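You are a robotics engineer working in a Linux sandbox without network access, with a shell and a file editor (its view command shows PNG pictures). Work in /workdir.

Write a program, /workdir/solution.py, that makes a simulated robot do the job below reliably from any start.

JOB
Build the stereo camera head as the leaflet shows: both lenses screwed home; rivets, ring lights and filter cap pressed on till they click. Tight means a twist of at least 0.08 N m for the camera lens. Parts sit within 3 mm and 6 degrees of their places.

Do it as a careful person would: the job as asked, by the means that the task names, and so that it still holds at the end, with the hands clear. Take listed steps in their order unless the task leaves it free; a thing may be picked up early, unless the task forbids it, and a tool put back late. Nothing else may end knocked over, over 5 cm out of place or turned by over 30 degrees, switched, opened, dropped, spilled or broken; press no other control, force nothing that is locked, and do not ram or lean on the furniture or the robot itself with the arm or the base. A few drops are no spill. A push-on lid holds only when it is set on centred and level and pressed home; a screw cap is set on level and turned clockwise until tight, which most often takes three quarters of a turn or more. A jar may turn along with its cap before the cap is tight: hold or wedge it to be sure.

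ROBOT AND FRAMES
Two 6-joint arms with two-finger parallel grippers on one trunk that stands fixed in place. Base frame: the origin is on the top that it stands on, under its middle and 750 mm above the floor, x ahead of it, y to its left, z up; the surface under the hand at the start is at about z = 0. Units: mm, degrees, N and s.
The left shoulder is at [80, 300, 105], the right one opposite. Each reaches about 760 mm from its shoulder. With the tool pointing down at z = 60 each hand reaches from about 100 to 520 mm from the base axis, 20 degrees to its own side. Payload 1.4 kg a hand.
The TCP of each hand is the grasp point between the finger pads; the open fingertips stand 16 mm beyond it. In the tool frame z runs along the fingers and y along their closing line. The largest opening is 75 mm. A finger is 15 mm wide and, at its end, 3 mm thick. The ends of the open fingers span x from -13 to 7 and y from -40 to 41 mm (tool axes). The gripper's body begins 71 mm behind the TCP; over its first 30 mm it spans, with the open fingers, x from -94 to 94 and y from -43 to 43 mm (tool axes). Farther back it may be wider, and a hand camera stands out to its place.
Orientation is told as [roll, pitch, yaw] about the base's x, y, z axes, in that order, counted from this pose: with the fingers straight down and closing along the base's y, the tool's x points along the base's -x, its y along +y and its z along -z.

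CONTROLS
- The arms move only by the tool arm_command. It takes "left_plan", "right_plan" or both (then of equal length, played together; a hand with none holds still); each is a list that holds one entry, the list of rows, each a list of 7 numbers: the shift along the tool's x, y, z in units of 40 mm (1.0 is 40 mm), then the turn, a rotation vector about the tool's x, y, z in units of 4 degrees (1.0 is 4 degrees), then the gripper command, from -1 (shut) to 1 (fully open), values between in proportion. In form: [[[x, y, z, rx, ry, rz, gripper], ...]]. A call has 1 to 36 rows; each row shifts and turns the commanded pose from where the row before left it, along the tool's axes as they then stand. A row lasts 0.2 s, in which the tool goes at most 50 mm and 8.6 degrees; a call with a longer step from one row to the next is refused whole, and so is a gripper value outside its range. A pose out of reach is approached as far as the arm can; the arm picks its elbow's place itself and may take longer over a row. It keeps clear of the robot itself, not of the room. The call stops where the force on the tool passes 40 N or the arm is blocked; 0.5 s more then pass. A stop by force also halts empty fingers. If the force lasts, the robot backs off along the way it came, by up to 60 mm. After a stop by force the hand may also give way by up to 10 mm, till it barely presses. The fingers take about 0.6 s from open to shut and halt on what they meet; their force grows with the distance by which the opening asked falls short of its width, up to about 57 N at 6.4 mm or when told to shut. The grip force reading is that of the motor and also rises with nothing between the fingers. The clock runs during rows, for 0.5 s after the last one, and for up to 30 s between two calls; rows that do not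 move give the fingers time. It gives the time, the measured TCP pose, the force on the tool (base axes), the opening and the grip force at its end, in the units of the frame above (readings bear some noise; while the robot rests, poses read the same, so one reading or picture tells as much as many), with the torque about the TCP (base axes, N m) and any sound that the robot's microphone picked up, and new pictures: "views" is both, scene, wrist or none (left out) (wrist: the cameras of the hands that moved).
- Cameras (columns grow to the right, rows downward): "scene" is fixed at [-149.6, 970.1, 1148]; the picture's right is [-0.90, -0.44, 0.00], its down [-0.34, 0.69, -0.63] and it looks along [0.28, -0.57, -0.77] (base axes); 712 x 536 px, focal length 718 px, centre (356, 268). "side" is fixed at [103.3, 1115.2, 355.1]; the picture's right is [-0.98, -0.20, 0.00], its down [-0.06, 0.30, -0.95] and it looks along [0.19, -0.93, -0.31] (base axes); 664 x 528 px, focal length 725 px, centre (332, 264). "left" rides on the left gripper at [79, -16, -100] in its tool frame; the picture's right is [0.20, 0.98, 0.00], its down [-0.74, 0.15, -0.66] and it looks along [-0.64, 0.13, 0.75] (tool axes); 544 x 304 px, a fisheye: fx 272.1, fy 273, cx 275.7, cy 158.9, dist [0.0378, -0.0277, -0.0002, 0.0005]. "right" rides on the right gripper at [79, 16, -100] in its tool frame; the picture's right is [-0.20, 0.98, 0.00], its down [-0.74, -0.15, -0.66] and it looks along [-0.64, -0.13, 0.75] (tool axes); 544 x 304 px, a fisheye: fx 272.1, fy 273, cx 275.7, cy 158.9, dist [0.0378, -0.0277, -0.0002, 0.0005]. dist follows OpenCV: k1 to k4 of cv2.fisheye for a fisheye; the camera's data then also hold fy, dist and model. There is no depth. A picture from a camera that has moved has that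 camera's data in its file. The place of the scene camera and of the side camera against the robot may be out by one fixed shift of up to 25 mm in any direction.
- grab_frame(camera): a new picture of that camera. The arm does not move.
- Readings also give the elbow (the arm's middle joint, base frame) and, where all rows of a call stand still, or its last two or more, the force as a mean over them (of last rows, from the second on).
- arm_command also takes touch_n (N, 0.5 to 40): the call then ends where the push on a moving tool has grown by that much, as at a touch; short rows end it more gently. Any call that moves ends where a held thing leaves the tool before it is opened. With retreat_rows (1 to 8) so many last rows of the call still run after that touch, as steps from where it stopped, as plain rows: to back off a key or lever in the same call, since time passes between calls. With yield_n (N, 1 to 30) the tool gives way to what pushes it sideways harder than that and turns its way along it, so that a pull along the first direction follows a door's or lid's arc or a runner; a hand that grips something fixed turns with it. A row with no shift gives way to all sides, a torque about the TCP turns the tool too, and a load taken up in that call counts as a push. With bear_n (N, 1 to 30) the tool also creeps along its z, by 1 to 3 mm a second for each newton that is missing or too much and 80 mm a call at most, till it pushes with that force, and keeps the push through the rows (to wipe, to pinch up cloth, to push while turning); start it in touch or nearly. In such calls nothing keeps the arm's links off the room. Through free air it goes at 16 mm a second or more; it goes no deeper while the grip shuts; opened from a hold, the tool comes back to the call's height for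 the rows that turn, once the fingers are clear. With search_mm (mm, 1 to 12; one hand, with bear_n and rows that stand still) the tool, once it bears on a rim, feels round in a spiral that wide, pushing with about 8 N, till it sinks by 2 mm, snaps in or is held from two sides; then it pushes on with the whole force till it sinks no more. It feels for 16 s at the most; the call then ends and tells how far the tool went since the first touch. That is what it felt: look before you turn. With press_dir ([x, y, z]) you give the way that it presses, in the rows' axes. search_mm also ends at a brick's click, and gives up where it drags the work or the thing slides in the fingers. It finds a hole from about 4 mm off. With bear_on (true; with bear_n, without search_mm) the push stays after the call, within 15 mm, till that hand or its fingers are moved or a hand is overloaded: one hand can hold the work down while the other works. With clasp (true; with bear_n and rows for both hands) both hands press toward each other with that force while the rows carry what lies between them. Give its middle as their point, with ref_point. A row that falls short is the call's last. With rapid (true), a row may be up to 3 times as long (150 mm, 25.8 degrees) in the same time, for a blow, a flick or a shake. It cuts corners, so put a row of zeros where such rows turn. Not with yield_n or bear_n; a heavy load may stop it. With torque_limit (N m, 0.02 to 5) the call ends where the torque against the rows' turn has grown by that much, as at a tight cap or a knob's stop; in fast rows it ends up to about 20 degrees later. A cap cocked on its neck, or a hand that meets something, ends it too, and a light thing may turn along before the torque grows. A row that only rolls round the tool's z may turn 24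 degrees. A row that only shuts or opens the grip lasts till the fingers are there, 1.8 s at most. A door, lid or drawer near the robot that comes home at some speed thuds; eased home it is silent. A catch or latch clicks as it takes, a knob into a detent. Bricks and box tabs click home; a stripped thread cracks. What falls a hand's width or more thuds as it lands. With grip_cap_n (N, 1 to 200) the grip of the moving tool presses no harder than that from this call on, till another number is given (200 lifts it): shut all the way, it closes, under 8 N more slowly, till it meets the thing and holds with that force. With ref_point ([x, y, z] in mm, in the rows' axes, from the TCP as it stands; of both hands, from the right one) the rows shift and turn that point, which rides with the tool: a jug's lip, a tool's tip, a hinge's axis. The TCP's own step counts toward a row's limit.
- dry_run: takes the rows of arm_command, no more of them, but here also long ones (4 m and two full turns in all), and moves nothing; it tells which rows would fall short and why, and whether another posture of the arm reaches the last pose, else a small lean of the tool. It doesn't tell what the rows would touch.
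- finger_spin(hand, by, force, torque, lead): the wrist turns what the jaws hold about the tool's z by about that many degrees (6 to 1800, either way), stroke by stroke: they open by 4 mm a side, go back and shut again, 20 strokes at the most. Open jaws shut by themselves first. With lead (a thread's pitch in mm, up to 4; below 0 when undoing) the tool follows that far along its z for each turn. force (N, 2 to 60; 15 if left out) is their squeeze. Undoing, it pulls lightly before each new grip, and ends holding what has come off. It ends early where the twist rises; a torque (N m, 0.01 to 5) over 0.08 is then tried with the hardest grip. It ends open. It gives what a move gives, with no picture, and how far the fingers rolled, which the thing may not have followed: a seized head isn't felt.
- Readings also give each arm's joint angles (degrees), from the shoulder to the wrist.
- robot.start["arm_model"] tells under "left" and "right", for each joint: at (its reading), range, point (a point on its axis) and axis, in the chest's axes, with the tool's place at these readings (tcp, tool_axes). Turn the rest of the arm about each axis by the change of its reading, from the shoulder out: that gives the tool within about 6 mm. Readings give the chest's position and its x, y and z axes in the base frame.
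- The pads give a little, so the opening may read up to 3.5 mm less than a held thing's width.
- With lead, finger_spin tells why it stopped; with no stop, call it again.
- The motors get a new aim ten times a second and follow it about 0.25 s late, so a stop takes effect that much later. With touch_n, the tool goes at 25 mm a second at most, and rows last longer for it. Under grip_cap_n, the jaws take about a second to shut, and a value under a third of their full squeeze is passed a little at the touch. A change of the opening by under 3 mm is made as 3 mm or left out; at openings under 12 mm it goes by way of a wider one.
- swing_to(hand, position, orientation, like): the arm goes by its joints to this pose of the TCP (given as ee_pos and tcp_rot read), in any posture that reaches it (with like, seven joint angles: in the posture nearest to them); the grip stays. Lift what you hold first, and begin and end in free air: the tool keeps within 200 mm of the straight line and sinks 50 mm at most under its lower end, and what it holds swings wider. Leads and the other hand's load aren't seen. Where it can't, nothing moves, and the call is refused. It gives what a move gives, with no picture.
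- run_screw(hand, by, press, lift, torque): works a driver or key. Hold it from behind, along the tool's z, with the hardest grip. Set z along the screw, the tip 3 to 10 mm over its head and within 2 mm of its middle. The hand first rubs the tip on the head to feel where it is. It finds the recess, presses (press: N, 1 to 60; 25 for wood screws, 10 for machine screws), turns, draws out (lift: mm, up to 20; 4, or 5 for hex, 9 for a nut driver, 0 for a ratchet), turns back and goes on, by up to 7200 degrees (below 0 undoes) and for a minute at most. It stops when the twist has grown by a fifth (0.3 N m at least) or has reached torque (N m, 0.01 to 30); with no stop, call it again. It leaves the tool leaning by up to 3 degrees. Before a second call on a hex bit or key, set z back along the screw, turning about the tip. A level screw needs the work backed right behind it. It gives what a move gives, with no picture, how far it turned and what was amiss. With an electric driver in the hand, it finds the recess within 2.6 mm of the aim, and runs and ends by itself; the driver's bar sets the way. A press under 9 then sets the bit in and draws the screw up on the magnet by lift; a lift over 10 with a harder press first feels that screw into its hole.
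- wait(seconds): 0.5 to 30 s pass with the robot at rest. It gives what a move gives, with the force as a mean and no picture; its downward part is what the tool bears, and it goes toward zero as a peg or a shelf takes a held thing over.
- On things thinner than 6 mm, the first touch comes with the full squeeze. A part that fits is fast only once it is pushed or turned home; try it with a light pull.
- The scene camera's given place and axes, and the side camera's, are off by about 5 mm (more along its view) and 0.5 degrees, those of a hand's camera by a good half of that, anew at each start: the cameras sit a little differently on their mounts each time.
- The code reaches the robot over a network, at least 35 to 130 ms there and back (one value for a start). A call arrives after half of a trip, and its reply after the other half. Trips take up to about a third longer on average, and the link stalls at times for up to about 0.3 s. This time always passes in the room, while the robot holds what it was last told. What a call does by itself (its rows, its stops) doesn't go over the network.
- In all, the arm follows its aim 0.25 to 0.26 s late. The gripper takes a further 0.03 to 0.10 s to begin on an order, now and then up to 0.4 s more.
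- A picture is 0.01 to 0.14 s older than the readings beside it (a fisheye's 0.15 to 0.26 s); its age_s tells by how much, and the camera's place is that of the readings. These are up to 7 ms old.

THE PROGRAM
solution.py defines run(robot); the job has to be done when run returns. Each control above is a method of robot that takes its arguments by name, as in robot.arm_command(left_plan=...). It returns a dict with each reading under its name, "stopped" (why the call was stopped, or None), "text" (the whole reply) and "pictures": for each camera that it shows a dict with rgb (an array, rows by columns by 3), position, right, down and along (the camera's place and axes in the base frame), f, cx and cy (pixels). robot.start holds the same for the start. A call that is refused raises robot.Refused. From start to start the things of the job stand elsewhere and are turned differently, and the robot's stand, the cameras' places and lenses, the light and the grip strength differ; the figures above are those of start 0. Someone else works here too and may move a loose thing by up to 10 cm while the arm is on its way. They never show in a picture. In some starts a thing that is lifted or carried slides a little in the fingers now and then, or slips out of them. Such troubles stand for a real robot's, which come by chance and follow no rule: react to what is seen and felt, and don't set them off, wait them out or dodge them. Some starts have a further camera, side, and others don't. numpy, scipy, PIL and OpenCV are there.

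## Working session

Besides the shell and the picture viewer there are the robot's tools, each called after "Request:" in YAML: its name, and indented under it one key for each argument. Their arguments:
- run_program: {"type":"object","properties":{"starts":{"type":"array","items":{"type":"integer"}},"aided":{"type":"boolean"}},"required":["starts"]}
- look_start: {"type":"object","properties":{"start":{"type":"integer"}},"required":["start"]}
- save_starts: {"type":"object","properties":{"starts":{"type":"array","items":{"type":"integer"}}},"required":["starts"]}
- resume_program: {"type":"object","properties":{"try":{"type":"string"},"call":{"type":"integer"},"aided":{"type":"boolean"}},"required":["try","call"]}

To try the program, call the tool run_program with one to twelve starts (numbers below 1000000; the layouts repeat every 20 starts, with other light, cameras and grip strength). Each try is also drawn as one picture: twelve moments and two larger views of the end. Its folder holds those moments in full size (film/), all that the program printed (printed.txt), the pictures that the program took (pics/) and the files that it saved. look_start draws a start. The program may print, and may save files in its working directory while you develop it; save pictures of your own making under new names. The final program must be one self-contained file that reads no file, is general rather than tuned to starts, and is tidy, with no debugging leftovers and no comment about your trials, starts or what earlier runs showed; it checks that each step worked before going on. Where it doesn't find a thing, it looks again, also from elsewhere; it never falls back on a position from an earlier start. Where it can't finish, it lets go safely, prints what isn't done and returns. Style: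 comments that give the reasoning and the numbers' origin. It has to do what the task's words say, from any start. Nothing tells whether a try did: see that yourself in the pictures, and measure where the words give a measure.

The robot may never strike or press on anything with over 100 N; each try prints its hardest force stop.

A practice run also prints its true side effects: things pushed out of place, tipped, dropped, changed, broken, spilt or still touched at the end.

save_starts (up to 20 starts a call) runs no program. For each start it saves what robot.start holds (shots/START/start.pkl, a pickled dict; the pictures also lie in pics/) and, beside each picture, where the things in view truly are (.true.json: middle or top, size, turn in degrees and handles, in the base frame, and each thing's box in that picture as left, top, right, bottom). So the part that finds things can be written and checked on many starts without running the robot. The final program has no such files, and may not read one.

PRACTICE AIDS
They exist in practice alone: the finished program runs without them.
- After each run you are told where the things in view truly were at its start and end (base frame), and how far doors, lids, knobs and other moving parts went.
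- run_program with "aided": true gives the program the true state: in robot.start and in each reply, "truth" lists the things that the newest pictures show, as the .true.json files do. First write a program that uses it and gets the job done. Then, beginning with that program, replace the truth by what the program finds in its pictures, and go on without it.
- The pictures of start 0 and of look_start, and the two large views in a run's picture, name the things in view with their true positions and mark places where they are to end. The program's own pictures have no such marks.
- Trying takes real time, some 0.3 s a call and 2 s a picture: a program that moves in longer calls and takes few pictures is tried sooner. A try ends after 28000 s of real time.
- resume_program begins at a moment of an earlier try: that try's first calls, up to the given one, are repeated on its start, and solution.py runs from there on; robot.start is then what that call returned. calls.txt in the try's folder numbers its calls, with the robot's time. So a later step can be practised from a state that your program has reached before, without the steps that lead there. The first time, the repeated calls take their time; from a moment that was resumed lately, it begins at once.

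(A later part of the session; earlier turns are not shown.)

```bash
cd /workdir && cat src/g_* src/h_*
```

```text
# ---------------------------------------------------------------------------------------------
# Finding the things, and keeping track of them.
# ---------------------------------------------------------------------------------------------

KIT = [(HOUSING, 1), (PLATE, 1), (BOARD, 2), (PROJECTOR, 1), (MOUNT, 2), (RING, 2), (CAP, 1),
       (RIVET, 4), (LENS, 2)]     # large things come first: they show up the arm's errors best
POOR, FAIR, GOOD = 0.43, 0.57, 0.6      # shares of edges: a right fit has 0.5 to 0.9, a wrong one mostly under 0.4
# Lookouts: how far from the arm's base, and at which bearings toward the other arm.
ARCS = [(240, (72, 45, 15, -15, -45, -68)), (150, (-78, -42, -5, 32, 70)), (330, (-60, -35, -10, 20, 45, 68))]


class Ground:
    """A map of what is dark on the table: the trays, and whatever else is there."""

    def __init__(self):
        self.cells = np.stack(np.meshgrid(np.arange(40, 420, 5.0), np.arange(-450, 450, 5.0), [4.0]), -1)[:, :, 0]
        self.votes = np.zeros(self.cells.shape[:2], np.float32)

    def note(self, view, others):
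        points = self.cells.reshape(-1, 3)
        shown = view.shows(points, others) & (np.linalg.norm(points - view.camera[:3, 3], axis=1) < 400)
        dark = view.colour(["slate", "black"])[view.at(view.project(points))]
        self.votes += (shown * (2 * dark - 1)).reshape(self.votes.shape)

    def blocked(self):
        """The dark cells, without specks."""
        return self.cells[cv2.morphologyEx(np.uint8(self.votes > 0), cv2.MORPH_OPEN, np.ones((3, 3), np.uint8)) > 0]


class Bench:
    """The two arms and the things on the table."""

    def __init__(self, robot):
        self.belief, self.ground = Belief(), Ground()
        self.arms = [Arm(robot, side, self.belief) for side in ("left", "right")]
        self.things = [Thing(kind) for kind, count in KIT for _ in range(count)]
        for thing in self.things:
            self.belief.reset(thing, np.eye(6))
        self.housing, self.plate = self.all(HOUSING)[0], self.all(PLATE)[0]
        self.feet = np.array([(0, 0, 0)] + [(*arm.base, 0) for arm in self.arms])   # of the pole and the arms

    def all(self, kind):
        return [thing for thing in self.things if thing.kind is kind]

    def arm_for(self, thing):
        return min(self.arms, key=lambda arm: norm(arm.base - thing.pose[:2, 3]))

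    def near(self, point, radius):
        return [t for t in self.things if t.known and norm(t.pose[:2, 3] - point[:2]) < radius + norm(t.kind.half)]

    def contents(self, thing):
        """The parts that are seated in a thing, the largest first."""
        return sorted((t for t in self.things if t.seated and t.holder is thing), key=lambda t: -t.kind.size)

    def shape(self, thing):
        """The housing is looked for together with its parts."""
        parts = [(t.body, t.local) for t in self.contents(thing)]
        return Group([(thing.body, np.eye(4))] + parts) if parts else thing.body

    def face(self, thing):
        """Whose colours a thing shows from above, and at what height: the face plate covers the housing."""
        return (PLATE, WALL_Z) if thing is self.housing and self.plate.seated else (thing.kind, 0.0)

    def around(self, thing, but=()):
        """What may hide a thing, as bodies with their poses."""
        return [(t.body, t.pose) for t in self.near(thing.pose[:3, 3], norm(thing.kind.half) + 40)
                if t is not thing and t not in but and (t.holder is not self.housing or self.housing.known)]

    def hand_over(self, thing, holder, doubt, pose=None):
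        """From now on the thing rides with this tool or housing, or (None) lies in the room."""
        pose = thing.pose if pose is None else pose
        axes = both(holder.pose[:3, :3].T) if holder else np.eye(6)
        thing.local, thing.holder = inv(holder.pose) @ pose if holder else pose, holder
        self.belief.reset(thing, axes @ doubt @ axes.T)

    def lose(self, thing):
        log('LOST', thing.kind.name, thing.pose[:3, 3])  # DEV
        thing.local, thing.holder, thing.known, thing.sure = thing.pose, None, False, False
        thing.last_seen, thing.failed = thing.local, []

    def colouring(self, view, thing, T, others):
        """What tint() makes of a thing at T. Where a thing is expected, gloss may stand for its colour."""
        kind, z = self.face(thing)
        return [measure[0] for measure in tint(view, kind, raised(T, z)[None], others, ["grey"] * thing.known)]

    def good(self, view, thing, fit, others):
        """Whether to believe a fit. More is asked of a new find than of a thing that was expected."""
        suit, apart, _ = self.colouring(view, thing, fit.pose, others)
        log(f'    {thing.kind.name} share {fit.share:.2f} n {fit.count} tint {suit:.2f} {apart:.2f}', gap(thing.pose, fit.pose))  # DEV
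        if thing.known:
            return fit.share > POOR and fit.count >= 8 and suit > 0.2
        return fit.share > FAIR and fit.count >= 12 + thing.kind.size / 4 and suit * apart > 0.58 * thing.kind.match

    def turn_right(self, view, thing, fit, others):
        """A round barrel fits fairly well at any heading, so a middling fit is tried at other headings too."""
        if thing.kind in (MOUNT, PROJECTOR) and not thing.holder and 0.3 < fit.share < 0.7:
            best = max((search(view, thing.body, fit.pose @ flat(yaw=yaw), spread(1.5, 0.5, 0.5, 12), others, 2)
                        for yaw in range(30, thing.kind.period, 30)), key=lambda f: f.share)
            if best.share > fit.share + 0.12 and best.count > 25:
                log('    TURNED', fit.share, best.share, gap(fit.pose, best.pose))  # DEV
                thing.local = thing.local @ flat(yaw=yaw_of(best.pose) - yaw_of(fit.pose))
                self.belief.loosen(thing, spread(1, 0, 0, 10))
                return best
        return fit

    def sight(self, arm, view, thing):
        """Fit a known thing and learn from it. False if it isn't there, None if the view can't tell."""
        view.camera = arm.camera
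        T, doubt, body = thing.pose, self.belief.doubt(arm, thing), self.shape(thing)
        if norm(T[:3, 3] - arm.camera[:3, 3]) > 260 + 1.5 * thing.kind.size:
            return None
        others = self.around(thing, self.contents(thing))
        points = view.outline(body, T, others)[0]
        if len(points) < max(8, 0.3 * thing.kind.size):
            return None
        slopes = pixel_slopes(view, T, points[::5, 1])
        blur = math.sqrt(np.einsum("nki,ij,nkj->", slopes, doubt, slopes) / len(slopes))
        fit = refine(view, body, T, 2 * doubt, others) if blur < 2.5 else Fit(T)
        if fit.share < GOOD:
            fit = max(fit, search(view, body, T, 2 * doubt, others), key=lambda f: f.share)
        stray = np.zeros((6, 6))
        # It may have been nudged, or have slid and swung between the pads. The housing's thin
        # walls fit quite well one wall's thickness off, so there a better fit is always sought.
        if fit.share < GOOD or thing is self.housing:
            wide = (np.diag(np.square([12, 0.5, 7, 1.5, 10, 1.5])) if thing.holder is arm
                    else spread(4, 0.1, 0.1, 3) if thing is self.housing else spread(5, 2, 2, 5))
            axes = both(thing.holder.pose[:3, :3]) if thing.holder else np.eye(6)
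            other = search(view, body, T, 2 * doubt + axes @ wide @ axes.T, others)
            margin = 0.04 if thing is self.housing else 0.1
            if (other.share > max(fit.share + margin, POOR + 0.07) and other.count > 0.6 * len(points)
                    and (thing is self.housing or self.colouring(view, thing, other.pose, others)[1] > 0.25)):
                log('    stray', fit.share, gap(fit.pose, other.pose))  # DEV
                fit, stray = other, wide
        fit = self.turn_right(view, thing, fit, others)
        if not self.good(view, thing, fit, others):
            suit, _, shown = self.colouring(view, thing, T, others)
            # A black part in the fingers shows few edges against a dark ground.
            return None if shown < 0.5 or (thing.holder is arm and suit > 0.7) else False
        thing.sure |= fit.share > FAIR and not stray.any()
        self.belief.loosen(thing, stray)
        self.take_in(arm, view, thing, fit)
        return True

    def take_in(self, arm, view, thing, fit):
        """Learn from a fit. That of the housing with its parts only serves to start from: each
        has its own play, so each is fitted anew."""
        if not self.contents(thing):
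            return self.belief.learn(arm, thing, fit)
        anchor = inv(view.camera) @ fit.pose
        for member in [thing] + self.contents(thing):
            view.camera = arm.camera
            shift = view.camera @ anchor @ inv(thing.pose)
            others = [(t.body, shift @ t.pose if thing in (t, t.holder) else t.pose)
                      for t in self.near(member.pose[:3, 3], norm(member.kind.half) + 40) if t is not member]
            own = refine(view, member.body, shift @ member.pose, spread(0.8, 0.5, 0.3, 0.5), others, (2.5, 2, 1.5))
            if own.share > POOR and own.count >= 8:
                self.belief.learn(arm, member, own)
            log(f'      . {member.kind.name} share {own.share:.2f} n {own.count}', member.local[:3, 3], yaw_of(member.local))  # DEV

    def discover(self, arm, view, missing):
        """Look for these things, which are all of one kind, in the whole picture."""
        kind = missing[0].kind
        # One that was handled may have dropped, even onto the housing. Flat things may
        # lie on others; the rest stand on the table, in a tray or in a socket.
        dropped = kind is not HOUSING and any(thing.home is not None for thing in missing)
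        rise, tilt = (9, 7) if dropped else {PLATE: (8, 4), BOARD: (6, 4), HOUSING: (0.3, 0.1)}.get(kind, (0.6, 0.4))
        face, above = self.face(missing[0])
        for z in [kind.rest, WALL_Z - 8] if dropped else [kind.rest]:
            view.camera = scanned = arm.camera
            for guess in scan(view, face, arm.pose[:3, 3], 260, z + above):
                # Each find corrects the camera's pose, so keep to the ray on which this one showed.
                view.camera = arm.camera
                sight = arm.camera[:3, :3] @ apply(inv(scanned), guess[:3, 3] - above * UP)
                guess = frame(arm.camera[:3, 3] + sight * (z - arm.camera[2, 3]) / sight[2], guess[:3, :3])
                if not missing or self.taken(kind, guess):
                    continue
                thing = missing[0]
                if kind is HOUSING and thing.last_seen is not None:     # its parts tell its ends apart
                    guess = guess @ flat(yaw=180 * round(wrap(yaw_of(thing.last_seen) - yaw_of(guess)) / 180))
                self.hand_over(thing, None, spread(100, rise, tilt, 12 if kind.period else 0.01), guess)
                # The colours have told its direction from the camera, but not its distance.
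                told = np.pad(np.eye(3) - np.outer(sight, sight) / (sight @ sight), (0, 3)) / (2 + kind.size / 12) ** 2
                doubt = np.linalg.inv(np.linalg.inv(self.belief.doubt(arm, thing)) + told)
                body, others = self.shape(thing), self.around(thing)
                fit = search(view, body, guess, doubt, others)
                if 0.3 < fit.share < GOOD:
                    fit = max(fit, search(view, body, fit.pose, doubt / 3, others), key=lambda f: f.share)
                fit = self.turn_right(view, thing, fit, others)
                if self.good(view, thing, fit, others) and not self.taken(kind, fit.pose):
                    self.belief.learn(arm, thing, fit)
                    thing.known, thing.sure = True, kind.size > 100
                    missing.remove(thing)
                    log('FOUND', kind.name, thing.pose[:3, 3], yaw_of(thing.pose), tilt_of(thing.pose))  # DEV

    def taken(self, kind, T):
        """Whether another of its kind is there already, or the robot's feet and clamps, which are black too."""
        return (any(t.known and norm(t.pose[:2, 3] - T[:2, 3]) < 0.7 * kind.size for t in self.all(kind))
                or np.linalg.norm(self.feet[:, :2] - T[:2, 3], axis=1).min() < 90 or T[0, 3] < 50)

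    def observe(self, arm, *things, seek=()):
        """Take a picture, fit these things, and look for those to seek that are missing.
        Tells for each thing what sight() made of it."""
        view, seen = arm.look(), dict.fromkeys(things)
        for thing in seen:
            if thing.known and not thing.seated and (thing.holder is not self.housing or self.housing.known):
                seen[thing] = self.sight(arm, view, thing)
            if seen[thing] is False and thing.holder is None and thing in seek:
                self.lose(thing)
        for kind, _ in KIT:
            missing = [thing for thing in seek if thing.kind is kind and not thing.known]
            if missing:
                self.discover(arm, view, missing)
        if seek and self.housing.known:
            view.camera = arm.camera
            self.ground.note(view, [(t.body, t.pose) for t in self.things if t.known and t.kind.size > 100])
        snap(self, arm, view, [t for t in self.things if t.known] if seek else things)  # DEV
        return seen

    def lookout(self, arm, radius, bearing, twist=0):
        """A pose from which the hand camera shows the table from about 70 mm inside this radius to 100 mm outside."""
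        x, y = arm.base + radius * turn((0, 0, bearing))[:2, 0]
        T = tool_down((x, y, np.interp(radius, (240, 330), (135, 120))), bearing + twist)
        return flat(x=-arm.overhang(T)) @ T

    def lookouts(self, arm, arcs=ARCS, twist=0):
        return [self.lookout(arm, radius, -np.sign(arm.base[1]) * bearing, twist)
                for radius, bearings in arcs for bearing in bearings]

    def facing(self, arm, point, twist=0):
        """The lookout that has a point of the table between the open fingers."""
        return self.lookout(arm, np.clip(norm(point - arm.base), 150, 370), np.clip(arm.bearing(flat(*point)), -80, 80), twist)

    def survey(self, arm, poses, seek, enough=lambda: False):
        """Look for things from one pose after another, until enough() holds."""
        for T in poses:
            if enough():
                break
            self.clear_way(arm)
            arm.opening = arm.opening if arm.held else WIDEST
            try:
                arm.travel(T)
            except Setback as why:  # DEV
                log('lookout', T[:3, 3], why)  # DEV
                continue  # DEV
            except Setback:     # the robot's own body may rule a pose out
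                continue
            self.observe(arm, *self.things, seek=seek)

    def confirm(self, thing):
        """The leaflet shows the parts too, but a drawing doesn't look right from a second place."""
        if thing.known and not thing.sure:
            arm = self.arm_for(thing)
            self.survey(arm, [self.facing(arm, thing.pose[:2, 3], twist) for twist in (-20, 25)], [], lambda: thing.sure)
            thing.known = thing.sure
            log('CONFIRM', thing.kind.name, thing.sure)  # DEV
        return thing.sure

    def find(self, thing):
        """Make sure where a thing is. If it is missing, look first round where it was last, then all over
        the table, and also with the fingers, which hide much, turned aside."""
        if self.confirm(thing):
            return
        others = [t for t in self.all(thing.kind) if t is not thing]
        places = [thing.last_seen] + [t.pose if t.home is None else t.home for t in others if t.known]
        hint = next((T[:2, 3] for T in places if T is not None), np.array([300.0, 0]))
        poses = [(arm, T) for arm in self.arms for T in self.lookouts(arm) + self.lookouts(arm, twist=50)]
        arm = min(self.arms, key=lambda a: norm(a.base - hint))
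        # Changing arms takes long, so each has its turn near the hint, and then farther off.
        poses.sort(key=lambda p: (norm(p[1][:2, 3] - hint) > 160, p[0] is not arm, norm(p[1][:2, 3] - hint)))
        for arm, T in [(arm, self.facing(arm, hint))] + poses:
            self.survey(arm, [T], [thing] + others)
            if self.confirm(thing):
                return
        raise Setback(f"no {thing.kind.name} to be found")

    def clear_way(self, arm):
        """The arms keep each other off by some 250 mm, so the idle one waits out at its side."""
        for other in self.arms:
            if other is not arm:
                other.park()


# ---------------------------------------------------------------------------------------------
# Picking things up and setting them down.
# ---------------------------------------------------------------------------------------------

PAD = np.array([0.0, 0.0, 10.0])    # where the fingers hold a part
PLAY = 14.0         # how much wider than a part the fingers open
HOUSING_N = 9.6     # its weight, as the arm reads it


def outline_gap(T, half, points):
    """How far the nearest point lies outside a rectangle with these half sides at pose T."""
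    outside = np.maximum(np.abs(apply(inv(T), points)[:, :2]) - half, 0)
    return np.linalg.norm(outside, axis=1).min(initial=1e3)


class Hands(Bench):
    def awkward(self, arm, T, thing, width):
        """What it costs to have the tool at T, its fingers round this width of the thing and then open."""
        hand = apply(T, HAND)
        cost = abs(arm.twist(T)) / 2 + arm.overhang(T)
        cost += 5 * max(70 - outline_gap(T, HAND[-1, :2], self.feet + T[2, 3] * UP), 0)
        fingers = apply(T, np.r_[Fingers(width + PLAY, 1.5).points(), Fingers(width, 1.5).points()])
        for other in self.near(T[:3, 3], 60):
            if other is not thing and other.holder is not arm:
                local = apply(inv(other.pose), fingers)
                cost += 20 * np.any([prism.holds(local) for prism in other.body.prisms], axis=0).sum()
        for other in self.near(T[:3, 3], 140):      # a hand that leans comes down on one side
            low = hand[hand[:, 2] < other.pose[2, 3] + other.kind.height + 20]
            cost += 10 * max(25 - outline_gap(other.pose, other.kind.half, low), 0) * (other.holder is not arm)
        return cost

    def reach_cost(self, arm, T):
        """Over T there must be room for a run-up; from 1000 on it can't be."""
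        room = min(arm.room(T), arm.room(raised(T, 14)))
        return 1000 if room < 0.5 else 15 * max(5 - room, 0)

    def grasp_cost(self, arm, thing, grasp):
        """Something unseen may be in the way of a grasp, so its like is put last once it has failed."""
        T = thing.pose @ grasp.pose
        failures = sum(norm(g.pose[:3, 3] - grasp.pose[:3, 3]) < 10 and abs(g.pose[:3, 1] @ grasp.pose[:3, 1]) > 0.8
                       for g in thing.failed)
        grounded = thing.pose[2, 3] < 10 and grasp.pose[2, 3] < Fingers.TIP - 1     # no room for the tips below it
        return (grasp.cost + 200 * failures + 2000 * grounded + self.awkward(arm, T, thing, grasp.width)
                + self.reach_cost(arm, T))

    def best_grasp(self, arm, thing, also=lambda grasp: 0):
        grasp = min(thing.kind.grasps, key=lambda g: self.grasp_cost(arm, thing, g) + also(g))
        log('grasp', thing.kind.name, self.grasp_cost(arm, thing, grasp), also(grasp), yaw_of(thing.pose @ grasp.pose), tilt_of(thing.pose))  # DEV
        if self.reach_cost(arm, thing.pose @ grasp.pose) >= 1000:
            raise Setback(f"the {thing.kind.name} is out of reach")
        return grasp

    def watch(self, arm, thing):
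        """Look at a thing that the hand is going for, with its neighbours as landmarks."""
        neighbours = [t for t in self.near(thing.pose[:3, 3], 90) if not isinstance(t.holder, Arm)]
        before = thing.pose
        if not self.observe(arm, thing, *neighbours)[thing]:
            self.lose(thing)
            raise Setback(f"the {thing.kind.name} isn't where it was")
        if abs(gap(before, thing.pose)[5]) > 20:
            raise Setback(f"the {thing.kind.name} lies turned")

    def holding(self, arm):
        """The pads give by up to 3.5 mm."""
        return arm.held is not None and max(arm.grasp.width - 4.5, 1) < arm.width < arm.grasp.width + 3

    def pick(self, arm, thing, grasp):
        self.clear_way(arm)
        arm.opening, arm.grasp = min(grasp.width + PLAY, WIDEST), grasp
        thing.failed.append(grasp)
        arm.travel(raised(thing.pose @ grasp.pose, 48))
        self.watch(arm, thing)
        for _ in range(3):      # the fingertips are still over it here
            arm.move(arm.leaning(raised(thing.pose @ grasp.pose, 22)))
            self.watch(arm, thing)
            if norm(gap(thing.pose @ grasp.pose, arm.pose)[:2]) < PLAY / 3:
                break
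        for _ in range(3):
            arm.settle(thing.pose @ grasp.pose, [(0, 0, 12)], 0.8, 2)
            self.watch(arm, thing)
            miss = gap(thing.pose @ grasp.pose, arm.pose)[:3]
            log('at grasp', gap(np.eye(4), inv(thing.pose @ grasp.pose) @ arm.pose))  # DEV
            if not 1.6 < norm(miss) < 6:
                break
        if norm(miss[:2]) > 3 or abs(miss[2]) > 4:
            raise Setback(f"the fingers don't get round the {thing.kind.name}")
        doubt = self.belief.doubt(arm, thing)
        arm.grip(0)
        log('gripped', arm.width, arm.reply[arm.side + '_gripper_force'])  # DEV
        arm.held = thing
        # Round a rivet alone the pads give by 1.4 mm. If less, they pinch its socket and would lift the tray.
        if not self.holding(arm) or (thing.kind is RIVET and not thing.holder and arm.width > grasp.width - 1.05):
            arm.held = None
            arm.grip(grasp.width + PLAY)
            raise Setback(f"the fingers missed the {thing.kind.name}")
        thing.failed.remove(grasp)
        thing.home, thing.arm = thing.home if thing.holder else thing.pose, arm
        self.hand_over(thing, arm, doubt + spread(0.7, 0.5, 1.0, 1.5 if thing.kind.period else 0.01))

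    def lift(self, arm, height):
        part = arm.held
        path = arm.line(raised(arm.pose, 14), 40)   # out of its socket before the tool may lean
        path += arm.line(arm.leaning(raised(arm.pose, height)), 60, path[-1])
        arm.play(path, force=HOUSING_N * UP * (part.kind is HOUSING))
        part.body = part.kind.body
        self.belief.loosen(part, spread(0.5, 0.5, 1, 0.5))
        self.check_hold(arm, self.observe(arm, part))

    def check_hold(self, arm, seen):
        if not self.holding(arm):
            raise Setback(f"the {arm.held.kind.name} has slipped out of the fingers")
        if seen[arm.held] is False:
            arm.held.known = False
            raise Setback(f"the {arm.held.kind.name} has slid in the fingers")

    def let_go(self, arm, holder=None, pose=None):
        """Take the strain off the joints, open, and draw the fingers up and clear."""
        part = arm.held
        arm.push(np.zeros(3), 3)
        arm.grip(arm.grasp.width + 10)
        arm.held, part.body = None, part.kind.stowed
        loose = holder is None
        self.hand_over(part, holder, spread(1.5 if loose else 0.6, 0.4, 0.5, 1.5 if part.kind.period else 0.01), pose)
        path = arm.line(raised(arm.pose, 12), 60)
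        arm.play(path + arm.line(arm.leaning(raised(arm.pose, 28)), 80, path[-1]), free=False)

    def set_down(self, arm, T):
        """Lower the held thing to its pose T on the table or in the tray."""
        part = arm.held
        arm.move(raised(T, -3) @ inv(part.local), 25, free=False)
        self.let_go(arm, None, frame((*part.pose[:2, 3], T[2, 3]), T[:3, :3]))

    def free_place(self, thing, candidates, cost):
        """The cheapest pose for a long thing on the bare table that leaves room for the fingers."""
        blocked = [self.ground.blocked()] + [apply(t.pose, t.kind.spots / [0.85, 0.85, 1]) for t in self.things
                                             if t.known and t is not thing and t.holder is None]
        blocked, half = np.concatenate(blocked), thing.kind.half

        def total(T):
            corners = apply(T, [(a * half[0], b * half[1], 0) for a in (1, -1) for b in (1, -1)])
            return (cost(T) + 30 * max(18 - outline_gap(T, half, blocked), 0)
                    + 10 * max(118 - outline_gap(T, half, self.feet), 0) + 10 * max(corners[:, 0].max() + 25 - STAND_X, 0))
        return min(candidates, key=total)

    def put_back(self, arm):
        """Set the held part down upright: where it came from, or on the bare table if that takes less aim."""
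        part, goal = arm.held, arm.held.home

        def cost(T):
            tool = T @ inv(part.local)
            return self.awkward(arm, tool, part, arm.grasp.width) + self.reach_cost(arm, tool)

        if part.kind in (MOUNT, PROJECTOR, LENS, CAP, RING):
            places = [flat(*arm.base + radius * turn((0, 0, bearing))[:2, 0], 0, bearing + yaw)
                      for radius in (200, 260) for bearing in range(-60, 61, 12) for yaw in range(0, 360, 45)]
            goal = self.free_place(part, places, cost)
        if part.kind is not HOUSING:
            self.clear_way(arm)
            arm.travel(raised(goal, 25) @ inv(part.local))
        self.set_down(arm, goal)
        if not part.known:
            self.lose(part)

    def askew(self, arm):
        """Whether the held part has slid so far that it would swing on at the next touch."""
        slide = arm.held.local @ arm.grasp.pose
        return norm(apply(slide, PAD) - PAD) > 6 or tilt_of(slide) > 7

    def check_slide(self, arm):
        """Such a part is set down, to be taken anew. A rivet can't stand, so it has to go in as it hangs."""
        kind = arm.held.kind
        if self.askew(arm) and kind is not RIVET:
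            self.put_back(arm)
            raise Setback(f"the {kind.name} has slid in the fingers")
```

```bash
cd /workdir && cat src/i_*
```

```text
# ---------------------------------------------------------------------------------------------
# The job.
# ---------------------------------------------------------------------------------------------

HOVER = 2.0         # a part waits this far over its hole while its aim is checked
TRIES = 5           # for each step
REACH = 425.0       # how far from its base an arm still gets over a rivet's hole, fingers down
PLATE_Z = WALL_Z + 0.3
FACE_Z = PLATE_Z + PLATE_T
MOUNT_Z = STANDOFF_Z + BOARD_T
MOUNT_TOP = MOUNT_Z + MOUNT_H
POST_Z = 40.0       # where a rivet meets the housing
NOSE_TOP = FLOOR_Z + 40
LENS_Z, LENS_TURNS = 49.1, 3      # a lens runs down 3 mm on a thread of 1 mm pitch
CAP_Z = 46.9
# The pads slip round a lens at 0.008 N m or more for each N of squeeze, so a light grip gives what
# is asked and spares the thread. Tight is those 0.08 N m, and 0.07 that the last joint's friction may add.
SCREW_GRIP, TIGHT = 18.0, 0.15


class Step:
    """A part and its place. Heights are those of the part's foot over the table.
    seat: gives its pose in the housing when home, and mouth, where to aim it on the way in.
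    entry: where it meets its pins or hole, which it must hit to within so many mm at span from its axis.
    ledge: where it may catch once it is guided. stop: how far short of home it is lowered."""

    def __init__(self, kind, seat, entry, within, span=0.0, mouth=None, ledge=None, finish=None, stop=0.0):
        self.kind, self.name, self.seat, self.mouth = kind, kind.name, seat, mouth or seat
        self.entry, self.within, self.span, self.ledge, self.finish, self.stop = entry, within, span, ledge, finish, stop
        self.part, self.turned = None, np.eye(4)
        self.entered = self.fast = self.done = False
        self.wound = 0      # degrees that it has been screwed in


class Job(Hands):
    def __init__(self, robot):
        super().__init__(robot)

        def at(x, y, z):
            return lambda: flat(x, y, z)

        def on(step, z):
            return lambda: flat(*step.part.local[:2, 3], z)

        def barrels():      # the mounts have a mm of play on their pins
            a, b = (step.part.local[:2, 3] for step in mounts)
            return flat(*(a + b) / 2, PLATE_Z, math.degrees(math.atan2(a[1] - b[1], a[0] - b[0])))

        def plate_hole(x, y):   # on the side of it that is toward the housing's hole
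            def mouth():
                off = min(apply(self.plate.local, [(*c, 0) for c in CORNERS])[:, :2] - [x, y], key=norm)
                return flat(*[x, y] + off * max(1 - 0.2 / norm(off), 0), FACE_Z - SHANK)
            return mouth

        ends = (LENS_X, -LENS_X)
        # The fingers reach below a board and get no deeper into the housing: it slides down the pins by itself.
        boards = [Step(BOARD, at(x, 0, STANDOFF_Z), PIN_Z, 0.8, 16.5, stop=8.5) for x in ends]
        mounts = [Step(MOUNT, at(x, 0, MOUNT_Z), PIN_Z, 0.7, 16.5) for x in ends]
        projector = Step(PROJECTOR, at(0, 0, FLOOR_Z), SOCKET_Z, 0.65, 10)
        plate = Step(PLATE, at(0, 0, PLATE_Z), MOUNT_TOP, 0.7, LENS_X, barrels, MOUNT_TOP)
        rivets = [Step(RIVET, at(*c, FACE_Z - SHANK), FACE_Z, 0.5, 0, plate_hole(*c), POST_Z, self.press, 2) for c in CORNERS]
        lenses = [Step(LENS, on(mount, LENS_Z), MOUNT_TOP, 0.5, finish=self.screw, stop=LENS_TURNS) for mount in mounts]
        cap = Step(CAP, on(projector, CAP_Z), NOSE_TOP, 0.5, finish=self.press, stop=2)
        rings = [Step(RING, on(lens, FACE_Z), LENS_Z + 27.3, 0.8, ledge=MOUNT_TOP, finish=self.press, stop=2) for lens in lenses]
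        self.begun = False
        self.steps = [*boards, *mounts, projector, plate, *rivets, *lenses, cap, *rings]

    def fitted(self):
        return [step.part for step in self.steps if step.done]

    def loose(self, kind):
        return [t for t in self.all(kind) if t not in self.fitted()]

    # -- getting ready

    def look_round(self):
        for arm in self.arms:
            for T in self.lookouts(arm, ARCS[:1])[2:]:
                arm.travel(T)
                if arm.find_mount():
                    break
            arm.park()
        for arm in self.arms:
            self.survey(arm, self.lookouts(arm, ARCS[:2]), self.things)

    def strain(self, T):
        """How far the arms must reach for a housing at T; the one with the rivets also works 40 mm higher."""
        corners = apply(T, [(*c, 0) for c in CORNERS])[:, :2]
        rivets = [t for t in self.loose(RIVET) + self.loose(RING) if t.known]
        high = self.arm_for(rivets[0]) if rivets else None
        return max(np.linalg.norm(corners - arm.base, axis=1).max() - 40 * (arm is not high) for arm in self.arms)

    def place_housing(self):
        """Carry it, by a wall and just off the table, to where both arms reach all of it."""
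        housing = self.housing
        self.find(housing)
        arm, start = self.arm_for(housing), housing.pose
        costs = {g: self.grasp_cost(arm, housing, g) / 10 for g in HOUSING.grasps}

        def carry(T, grasp):    # the last joint can't go round, and stops at about 125 degrees
            a, b = start @ grasp.pose, T @ grasp.pose
            angle = wrap(yaw_of(T) - yaw_of(start))
            twist = arm.twist(a) + angle - arm.bearing(b) + arm.bearing(a)
            return costs[grasp] + 0.1 * abs(angle) + 5 * max(abs(twist) - 100, 0)

        places = [flat(x, y, 0, yaw_of(start) + a) for x in range(160, 241, 10) for y in range(-90, 91, 10)
                  for a in range(-150, 151, 15)]
        goal = self.free_place(housing, places, lambda T: self.strain(T) + min(carry(T, g) for g in costs))
        log('housing goal', goal[:2, 3], yaw_of(goal), self.strain(goal), 'from', start[:2, 3], yaw_of(start), self.strain(start))  # DEV
        if self.strain(start) < self.strain(goal) + 15 and start[0, 3] > goal[0, 3] - 15:
            return
        self.pick(arm, housing, self.best_grasp(arm, housing, lambda g: 10 * carry(goal, g) + self.reach_cost(arm, goal @ g.pose)))
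        self.lift(arm, 18)
        # It turns halfway, where it is farthest from the leaflet and the trays.
        halfway = (start[:3, 3] + goal[:3, 3]) / 2
        for T in (frame(halfway, start[:3, :3]), frame(halfway, goal[:3, :3]), goal):
            housing.home = T
            arm.move(raised(T, 18) @ inv(housing.local), 60)
            self.check_hold(arm, self.observe(arm, housing))
        arm.move(raised(goal, 1) @ inv(housing.local), 20, free=False)
        self.set_down(arm, goal)
        self.watch(arm, housing)
        log('housing at', gap(goal, housing.pose))  # DEV

    def clear_plate(self):
        """If the face plate lies on or over the parts that go in before it, lay it on the table."""
        plate = self.plate
        self.find(plate)
        under = [t for kind in (BOARD, MOUNT, PROJECTOR) for t in self.loose(kind)]
        if all(t.known and outline_gap(plate.pose, PLATE.half, apply(t.pose, t.kind.margin @ np.eye(2, 3))) > 3 for t in under):
            return
        if plate.pose[2, 3] < 2:
            return
        arm, start = self.arm_for(plate), plate.pose
        grasp = self.best_grasp(arm, plate)
        side = np.sign(arm.base[1])
        places = [flat(x, side * y, 0, yaw) for x in range(180, 301, 15) for y in range(100, 361, 15) for yaw in range(0, 360, 30)]
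        goal = self.free_place(plate, places, lambda T: abs(arm.twist(T @ grasp.pose)) / 3
                               + abs(norm((T @ grasp.pose)[:2, 3] - arm.base) - 250) / 3
                               + 3 * max(50 - outline_gap(self.housing.pose, HOUSING.half, apply(T, PLATE.spots)), 0))
        log('plate goal', goal[:2, 3], yaw_of(goal))  # DEV
        self.pick(arm, plate, grasp)
        self.lift(arm, 35)
        arm.travel(raised(goal, 25) @ inv(plate.local))
        plate.home = goal
        self.check_hold(arm, self.observe(arm, plate))
        self.set_down(arm, goal)
        self.watch(arm, plate)
        self.survey(arm, sorted(self.lookouts(arm), key=lambda T: norm(T[:2, 3] - start[:2, 3]))[:4],
                    under, lambda: all(t.known for t in under))

    # -- fitting a part

    def seat(self, step):
        return self.housing.pose @ step.seat() @ step.turned

    def mouth(self, step, z):
        """The pose in which the part is lined up for its way in, at height z."""
        T = self.housing.pose @ step.mouth() @ step.turned
        return raised(T, z - step.mouth()[2, 3])

    def level(self, step):
        """The part's height, measured from the housing."""
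        return apply(inv(self.housing.pose), step.part.pose[:3, 3])[2]

    def review(self, arm):
        """Look at the housing, with all that is in it, and at the held part."""
        seen = self.observe(arm, self.housing, arm.held)
        self.check_hold(arm, seen)
        if seen[self.housing] is False:
            self.lose(self.housing)
            raise Setback("the housing isn't where it was")

    def stir(self):
        """After a touch the housing may have moved a little, and its parts within their play."""
        self.belief.loosen(self.housing, spread(0.4, 0, 0, 0.25))
        for part in self.fitted():
            self.belief.loosen(part, spread(0.35, 0, 0, 0.3 if part.kind.period else 0))

    def bring(self, arm, step):
        """Carry the part over its place, in whichever of its like turns suits the hand best."""
        part = step.part
        self.check_slide(arm)

        def cost(turned):
            T = self.housing.pose @ step.seat() @ turned @ inv(part.local)
            rise = step.entry + HOVER - step.seat()[2, 3]
            return self.awkward(arm, T, part, arm.grasp.width) + self.reach_cost(arm, raised(T, rise))

        step.turned = min((flat(yaw=a) for a in range(0, 360, step.kind.period or 15)), key=cost)
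        log('seat cost', cost(step.turned), yaw_of(self.seat(step) @ inv(part.local)))  # DEV
        if cost(step.turned) >= 1000:
            raise Setback(f"the {step.name}'s place is out of reach")
        self.clear_way(arm)
        if step.kind is PLATE:      # first beside the housing, where it doesn't hide it
            arm.travel(self.mouth(step, step.entry + 22) @ flat(y=np.sign(arm.grasp.pose[1, 3]) * -50) @ inv(part.local))
            self.review(arm)
            arm.move(self.mouth(step, step.entry + 14) @ inv(part.local))
        else:
            arm.travel(self.mouth(step, step.entry + 18) @ inv(part.local))
        self.review(arm)

    def enter(self, arm, step, offset):
        """Line the part up HOVER over its entry and dip it in with the shoulder alone: one moving
        joint keeps its line, six don't. Tells whether it went in."""
        part = step.part
        ends = apply(part.local, [(step.span, 0, 0), (-step.span, 0, 0)])
        for _ in range(3):
            self.check_slide(arm)
            dip = (lever(part.pose[:3, 3] - arm.pose[:3, 3]) @ arm.chain.forward(arm.q)[1])[:3, 1]
            goal = moved(self.mouth(step, step.entry), np.r_[HOVER * dip / dip[2] + offset, 0, 0, 0])
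            arm.settle(goal @ inv(part.local), ends, 0.8 * step.within, 3)
            self.review(arm)
            miss = gap(self.mouth(step, step.entry), part.pose)
            aside = norm(miss[:2] - offset[:2] - miss[2] * dip[:2] / dip[2])
            log('hover', aside, miss)  # DEV
            if math.hypot(aside, step.span * math.radians(miss[5])) < step.within and 0.5 < miss[2] < 3.5:
                break
        q = arm.q.copy()
        arm.play([q - np.eye(6)[1] * k * (miss[2] + 3.5) / dip[2] / 4 for k in range(1, 5)], free=False)
        log('dipped', gap(self.mouth(step, step.entry), part.pose), arm.reply[arm.side + '_mean force'])  # DEV
        return self.level(step) < step.entry - 1.2

    def sink(self, arm, step, z):
        """Lower the part on its seat's axis toward height z. The soft joints make 0.5 N of each mm that it stays short."""
        arm.move(raised(self.seat(step), z - step.seat()[2, 3]) @ inv(step.part.local), 12, free=False)
        log('sunk', z, gap(self.seat(step), step.part.pose), 'level', self.level(step), arm.reply[arm.side + '_mean force'])  # DEV

    def wiggle(self, arm, step):
        """The part is guided, but bears on an edge. Lean on it lightly and push it to and fro, each
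        time along another line, until it drops. What guides it is light and slides along."""
        way = gap(step.part.pose, self.seat(step))
        heading = math.degrees(math.atan2(way[1], way[0]))
        for k in range(12):
            if self.level(step) < step.ledge - 1.2:
                break
            arm.push(min(1.6 + 0.2 * k, 3) * turn((0, 0, heading + 160 * k))[:, 0] - 2.0 * UP, 3)
            log('wiggle', k, gap(self.seat(step), step.part.pose), arm.reply[arm.side + '_mean force'])  # DEV
        arm.push(np.zeros(3), 2)
        self.stir()
        return self.level(step) < step.ledge - 1.2

    def insert(self, arm, step):
        home = step.seat()[2, 3]
        for k in range(7):
            # The pictures may be off by a few tenths of a mm, so later tries go round the aim.
            inside = self.enter(arm, step, 0.5 * (k > 1) * turn((0, 0, 144 * k))[:, 0])
            if step.ledge and (inside or step.ledge == step.entry):
                if step.ledge < step.entry:
                    self.sink(arm, step, step.ledge - 3.5)
                inside = self.level(step) < step.ledge - 1.2 or self.wiggle(arm, step)
            if inside:
                self.sink(arm, step, home + step.stop - 1.5)
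                self.stir()
                self.belief.loosen(step.part, spread(0.3, 0.5, 1, 0.5))
                self.review(arm)
                log('seen', gap(self.seat(step), step.part.pose))  # DEV
                if self.level(step) < home + step.stop + 2.5:
                    return
        raise Setback(f"the {step.name} won't go in")

    def press(self, arm, step):
        """Push straight down, harder and harder, until it clicks. From about 25 N on a part slides in the fingers."""
        for newtons in range(8, 29, 4):
            if not self.belief.latched:
                T = raised(self.seat(step), self.level(step) - step.seat()[2, 3]) @ inv(step.part.local)
                arm.play([arm.joints(T, arm.q)] * 4, free=False, force=-newtons * UP)
                log('bear', newtons, gap(self.seat(step), step.part.pose), arm.reply[arm.side + '_mean force'])  # DEV
        return self.belief.latched

    def screw(self, arm, step):
        """Turn the lens clockwise, stroke by stroke, until the pads slip round it with enough twist.
        Slipping pads walk off it, so the strokes are short from just before the thread's end on."""
        start, axis = arm.pose, frame(step.part.pose[:3, 3])

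        def pose(angle):
            return axis @ flat(yaw=angle) @ inv(axis) @ start

        def roll(begin, end, **options):
            path = [arm.q]
            for angle in np.linspace(begin, end, math.ceil(abs(end - begin) / 7.5) + 1)[1:]:
                path.append(arm.joints(pose(angle), path[-1]))
            arm.play(path[1:], free=False, **options)
            return arm.reply[arm.side + "_ft_torque"][2]

        def limit(by):      # as far as the joints allow, with the last one at most 80 degrees off its middle
            angle = 0
            while np.sign(by) * (arm.twist(start) + angle) < 80 and arm.room(pose(angle + by)) > 3:
                angle += by
            return angle

        first, last = limit(5), limit(-5)
        if first - last < 40:
            raise Setback("there is no room to turn the lens")
        angle, tight, squeeze = 0, 0, SCREW_GRIP
        for stroke in range(40):
            span = min(max(360 * LENS_TURNS - 15 - step.wound, 20), first - last)
            if stroke or last > -20:
                begin = np.clip(span / 2, last + span, first)
                arm.grip(arm.grasp.width + 8)
                roll(angle, begin)
                angle = begin
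            end = max(angle - span, last)
            arm.grip(0, squeeze)
            twist = roll(angle, end, force=-4 * UP)
            log('stroke', step.wound + angle - end, twist, squeeze, arm.width, arm.reply[arm.side + '_gripper_force'], arm.pose[2, 3] - start[2, 3])  # DEV
            if not self.holding(arm):
                raise Setback("the fingers have slipped off the lens")
            step.wound, angle = step.wound + angle - end, end
            # Two strokes must agree: one reading alone may come from a joint that stuck.
            tight = tight + 1 if twist > TIGHT and step.wound >= 360 * LENS_TURNS else 0
            if tight == 2:
                return True
            if not tight and step.wound > 360 * LENS_TURNS + 20:
                squeeze = min(squeeze + 3, 33)
            arm.push(np.zeros(3), 2)
        return False

    def inspect(self, arm, step):
        """See that the part sits right, and from now on count it as one with the housing."""
        part, seat = step.part, step.seat() @ step.turned
        seen = self.observe(arm, self.housing, part)[part]
        miss = gap(seat, part.local)
        right = seen and norm(miss[:3]) < 2.5 and norm(miss[3:5]) < 4
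        log('PLACED', step.name, seen, miss, part.local[2, 3])  # DEV
        if not step.fast and not (right and not step.finish):
            if seen:
                step.entered = bool(step.finish and norm(miss[:2]) < 2.5 and miss[2] < step.stop + 2.5)
            else:
                self.lose(part)
            raise Setback(f"the {step.name} doesn't sit right")
        pose = moved(seat, miss * [1, 1, 0, 0, 0, 1] * bool(right))
        self.hand_over(part, self.housing, spread(0.4, 0.1, 0.1, 0.4 if part.kind.period else 0.01), self.housing.pose @ pose)
        step.done = part.seated = True

    def fit(self, step):
        if not self.housing.known:
            self.regain_housing()
        # A part that went astray in an earlier try comes first: it may be in the way.
        part = step.part = step.part or min(self.loose(step.kind), key=lambda t: (not t.sure, not t.known, t.pose[0, 3]))
        if not part.sure:
            self.find(part)
            step.entered &= bool(step.finish) and norm(gap(self.seat(step), part.pose)[:3]) < step.stop + 4
        arm = part.arm if part.holder else self.arm_for(part)
        if not step.fast:
            if arm.held is not part:
                self.pick(arm, part, self.best_grasp(arm, part))
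                if not step.entered:
                    self.belief.latched = False
                    self.lift(arm, 30)
                    log('in hand', inv(part.local)[:3, 3], tilt_of(part.pose))  # DEV
            if not step.entered:
                self.bring(arm, step)
                checkpoint(self, 'over')  # DEV
                self.insert(arm, step)
                step.entered, step.wound = True, 0
            try:    # a part that hangs askew is taken anew for this
                step.fast = bool(step.finish and not self.askew(arm) and step.finish(arm, step))
            finally:    # what may be fast is never lifted again
                short = 0 if step.fast or not step.finish else step.stop
                self.let_go(arm, self.housing, raised(self.seat(step), short))
                if step.finish == self.press:   # a catch may take or let go as the fingers open
                    step.fast = self.belief.latched
        self.inspect(arm, step)

    def regain_housing(self):
        self.find(self.housing)
        if self.strain(self.housing.pose) > REACH and not self.plate.seated:
            for arm in self.arms:
                if arm.held:
                    self.put_back(arm)
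            self.place_housing()

    def recover(self):
        """After a setback: see what the hands still hold, and get clear. A part that is held well stays in the hand."""
        for arm in self.arms:
            part = arm.held
            if part and not self.holding(arm):
                arm.held, arm.force = None, np.zeros(3)
                self.lose(part)
            elif part and (not part.known or part.kind is HOUSING or not self.begun):
                self.put_back(arm)
            if not arm.parked:
                arm.play(arm.rise(), free=False, force=np.zeros(3))

    def attempt(self, action, *arguments):
        for left in reversed(range(TRIES)):
            try:
                if left < TRIES - 1:
                    self.recover()
                return action(*arguments)
            except Setback as why:
                log('SETBACK', why)  # DEV
                if not left:
                    raise

    def prepare(self):
        self.attempt(self.look_round)
        self.attempt(self.place_housing)
        self.attempt(self.clear_plate)

    def assemble(self):
        self.begun = True
        for step in self.steps:
            if not step.done:
                checkpoint(self, 'before')  # DEV
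                self.attempt(self.fit, step)
        for arm in self.arms:
            arm.park()

    def give_up(self):
        """Put back what the hands hold, and get clear. One thing that fails doesn't hold up the rest."""
        self.begun = False
        for action in (self.recover, self.recover, *(arm.park for arm in self.arms)):
            try:
                action()
            except Setback as why:
                print("While clearing up:", why)
        print("Not done:", ", ".join(step.name for step in self.steps if not step.done) or "parking the arms")


def run(robot):
    job = Job(robot)
    try:
        job.prepare()
        job.assemble()
        print("The camera head is built.")
    except Setback as why:
        print("Giving up:", why)
        job.give_up()
```

```bash
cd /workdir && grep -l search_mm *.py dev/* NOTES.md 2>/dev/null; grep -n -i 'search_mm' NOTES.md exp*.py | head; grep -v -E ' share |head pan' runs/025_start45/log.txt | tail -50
```

```text
 228   359 sunk 27.10 [ 0.1  -0.49  1.13 -0.04 -0.18 -0.29] level 29.73 [0.74, -1.24, 1.04]
 229   359 seen [-0.25  0.15  1.06 -0.01 -0.59 -0.37]
 233   364 PLACED lens mount True [ 0.14  0.06  0.11 -0.17  0.12 -0.38] 28.71
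 233   364 STATE before 4 wall 912.67 cpu 24.13
 233   364 grasp dot projector 12.75 0 86.02 0.95
 241   379 at grasp [-0.88 -0.64 -0.64 -0.09 -0.17  0.18]
 242   380 gripped 19.10 49.70
 244   382 in hand [ 0.07  0.77 27.37] 0.87
 244   382 seat cost 19.69 -109.91
 248   394 STATE over 4 wall 984.02 cpu 25.26
 252   402 hover 1.72 [-0.91 -1.63  1.22 -0.05  0.03 -0.14]
 256   410 hover 0.61 [-0.15 -0.83  1.18  0.24  0.03  0.26]
 257   412 dipped [ 0.09 -1.07  0.5   0.42  0.16  0.26] [-0.75, 0.54, 2.43]
 261   420 hover 0.96 [-0.82 -0.47  1.94  0.29  0.16 -0.08]
 263   423 hover 0.18 [ 0.12 -0.52  1.52  0.02  0.01  0.03]
 264   425 dipped [ 0.29  0.41 -3.69  0.97  0.3   0.13] [-0.78, 1.13, -1.08]
 265   427 sunk 16.80 [ 0.23 -1.34  0.32 -0.28  0.06  0.23] level 18.61 [0.68, -1.53, 0.46]
 266   427 seen [ 0.1  -0.29  0.18 -0.22  0.1   0.29]
 270   431 PLACED dot projector True [-0.3  -0.08  0.04  0.48 -0.15  0.48] 18.34
 270   431 STATE before 5 wall 1091.42 cpu 27.62
 270   431 grasp face plate 23.35 0 97.37 0.87
 279   450 at grasp [-0.79 -1.4  -1.82  0.13 -0.14  0.08]
 281   453 at grasp [-0.42 -1.8  -0.79 -0.16 -0.02  0.14]
 283   456     stray 0.44 [ 0.32 -0.23 -0.61 -3.52 -0.29 -1.68]
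 283   456 at grasp [ 1.12 -0.71 -4.16  0.61 -3.69 -1.18]
 283   456 SETBACK the fingers don't get round the face plate
 284   458 grasp face plate 1025.77 0 95.99 3.46
 284   458 SETBACK the face plate is out of reach
 285   459 grasp face plate 1025.77 0 95.99 3.46
 285   459 SETBACK the face plate is out of reach
 286   460 grasp face plate 1025.77 0 95.99 3.46
 286   460 SETBACK the face plate is out of reach
 287   461 grasp face plate 1025.77 0 95.99 3.46
 287   461 SETBACK the face plate is out of reach
 287   461 Traceback (most recent call last):
  File "solution.py", line 2058, in run
    job.prepare(); job.assemble(); log('ALL DONE'); print('ALL DONE')
                   ~~~~~~~~~~~~^^
  File "solution.py", line 1967, in assemble
    self.attempt(self.fit, step)
    ~~~~~~~~~~~~^^^^^^^^^^^^^^^^
  File "solution.py", line 1951, in attempt
    return action(*arguments)
  File "solution.py", line 1907, in fit
    self.pick(arm, part, self.best_grasp(arm, part))
                         ~~~~~~~~~~~~~~~^^^^^^^^^^^
  File "solution.py", line 1434, in best_grasp
    raise Setback(f"the {thing.kind.name} is out of reach")
<run_path>.Setback: the face plate is out of reach
```

```bash
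cd /workdir && grep -v -E ' share |head pan' runs/025_start42/log.txt | awk '$1>=670 && $1<=720'; sed -n 685,700p runs/025_start42/calls.txt | cut -c1-300; ls dev
```

```text
 671  1152 hover 0.81 [-0.37  1.08  6.17  0.32  0.14 -0.18]
 675  1160 hover 1.03 [-0.48  1.29  6.1   0.34 -0.1  -0.08]
 676  1162 dipped [-0.73  1.36  5.41 -0.9   0.17 -0.18] [0.9, 0.07, 19.24]
 680  1170 hover 2.35 [-0.96 -1.46  5.88  0.24  0.13 -0.02]
 684  1178 hover 4.33 [-1.2  -3.61  5.21 -0.47 -0.03 -0.01]
 688  1186 SETBACK the ring light has slid in the fingers
 693  1200   !! arm_command stopped in row 1 (right hand): the force on the tool passed its limit at 40 N (the readings are from after the stop); the commanded pose is now the measured one stops so far: 1, the hardest at 40 N|stopped in row 1 (right hand): the force on the tool passed its limit at 40 N (the readings are from after the stop); the commanded pose is now the measured one
 694  1201   !! arm_command  stops so far: 1, the hardest at 40 N
 694  1201 LOST ring light [ 157.69 -468.71    0.  ]
 695  1203   !! arm_command  stops so far: 1, the hardest at 40 N
 696  1204   !! swing_to  stops so far: 1, the hardest at 40 N
 697  1204   !! arm_command  stops so far: 1, the hardest at 40 N
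 698  1206   !! arm_command  stops so far: 1, the hardest at 40 N
 699  1207   !! swing_to  stops so far: 1, the hardest at 40 N
 700  1207 FOUND ring light [ 159.42 -474.84    1.69] 0.00 0.98
 701  1209   !! arm_command  stops so far: 1, the hardest at 40 N
 702  1210   !! swing_to  stops so far: 1, the hardest at 40 N
 703  1210 CONFIRM ring light True
 703  1210 grasp ring light 0.26 0 -59.99 1.22
 704  1213   !! arm_command  stops so far: 1, the hardest at 40 N
 705  1213   !! swing_to  stops so far: 1, the hardest at 40 N
 707  1215   !! arm_command  stops so far: 1, the hardest at 40 N
 709  1218   !! arm_command  stops so far: 1, the hardest at 40 N
 710  1218 at grasp [-0.12  0.35 -0.41  0.15 -0.07 -0.06]
 711  1219   !! arm_command  stops so far: 1, the hardest at 40 N
 711  1219 gripped 46.40 54.20
 712  1221   !! arm_command  stops so far: 1, the hardest at 40 N
 713  1221 in hand [-0.22  0.35 19.37] 0.88
 713  1221 seat cost 3.43 58.17
 714  1228   !! arm_command  stops so far: 1, the hardest at 40 N
 715  1228   !! swing_to  stops so far: 1, the hardest at 40 N
 716  1228 STATE over 14 wall 3772.84 cpu 67.24
 717  1232   !! arm_command  stops so far: 1, the hardest at 40 N
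 718  1234   !! arm_command  stops so far: 1, the hardest at 40 N
 719  1236   !! arm_command  stops so far: 1, the hardest at 40 N
 720  1236 hover 1.19 [-0.86 -0.69  1.91 -0.32  0.33  0.15]
685 1181.3 s arm_command
686 1183.9 s arm_command
687 1186.5 s arm_command
688 1186.5 s grab_frame
689 1194.9 s arm_command
690 1195.7 s swing_to
691 1197.4 s arm_command
692 1199.0 s arm_command
693 1199.8 s arm_command
694 1201.4 s arm_command
695 1202.7 s arm_command
696 1203.5 s swing_to
697 1204.4 s arm_command
698 1206.2 s arm_command
699 1207.0 s swing_to
700 1207.0 s grab_frame
c1.py
c2.py
c3.py
c4.py
c5.py
c6.py
common.py
cov.py
d1.py
d2.py
d3.py
d4.py
d5.py
ed.py
entry.py
f1.py
f2.py
f3.py
held.py
hooks.py
k1.py
k2.py
lg.sh
m1.py
m2.py
m3.py
m4.py
m5.py
m6.py
raw.py
sh.py
snapstat.py
st.py
stat.py
t1.py
t2.py
t3.py
t4.py
t5.py
t6.py
t7.py
t8.py
top.py
x1.py
x2.py
x3.py
x4.py
x5.py
x6.py
x7.py
x8.py
x9.py
zo.py
```

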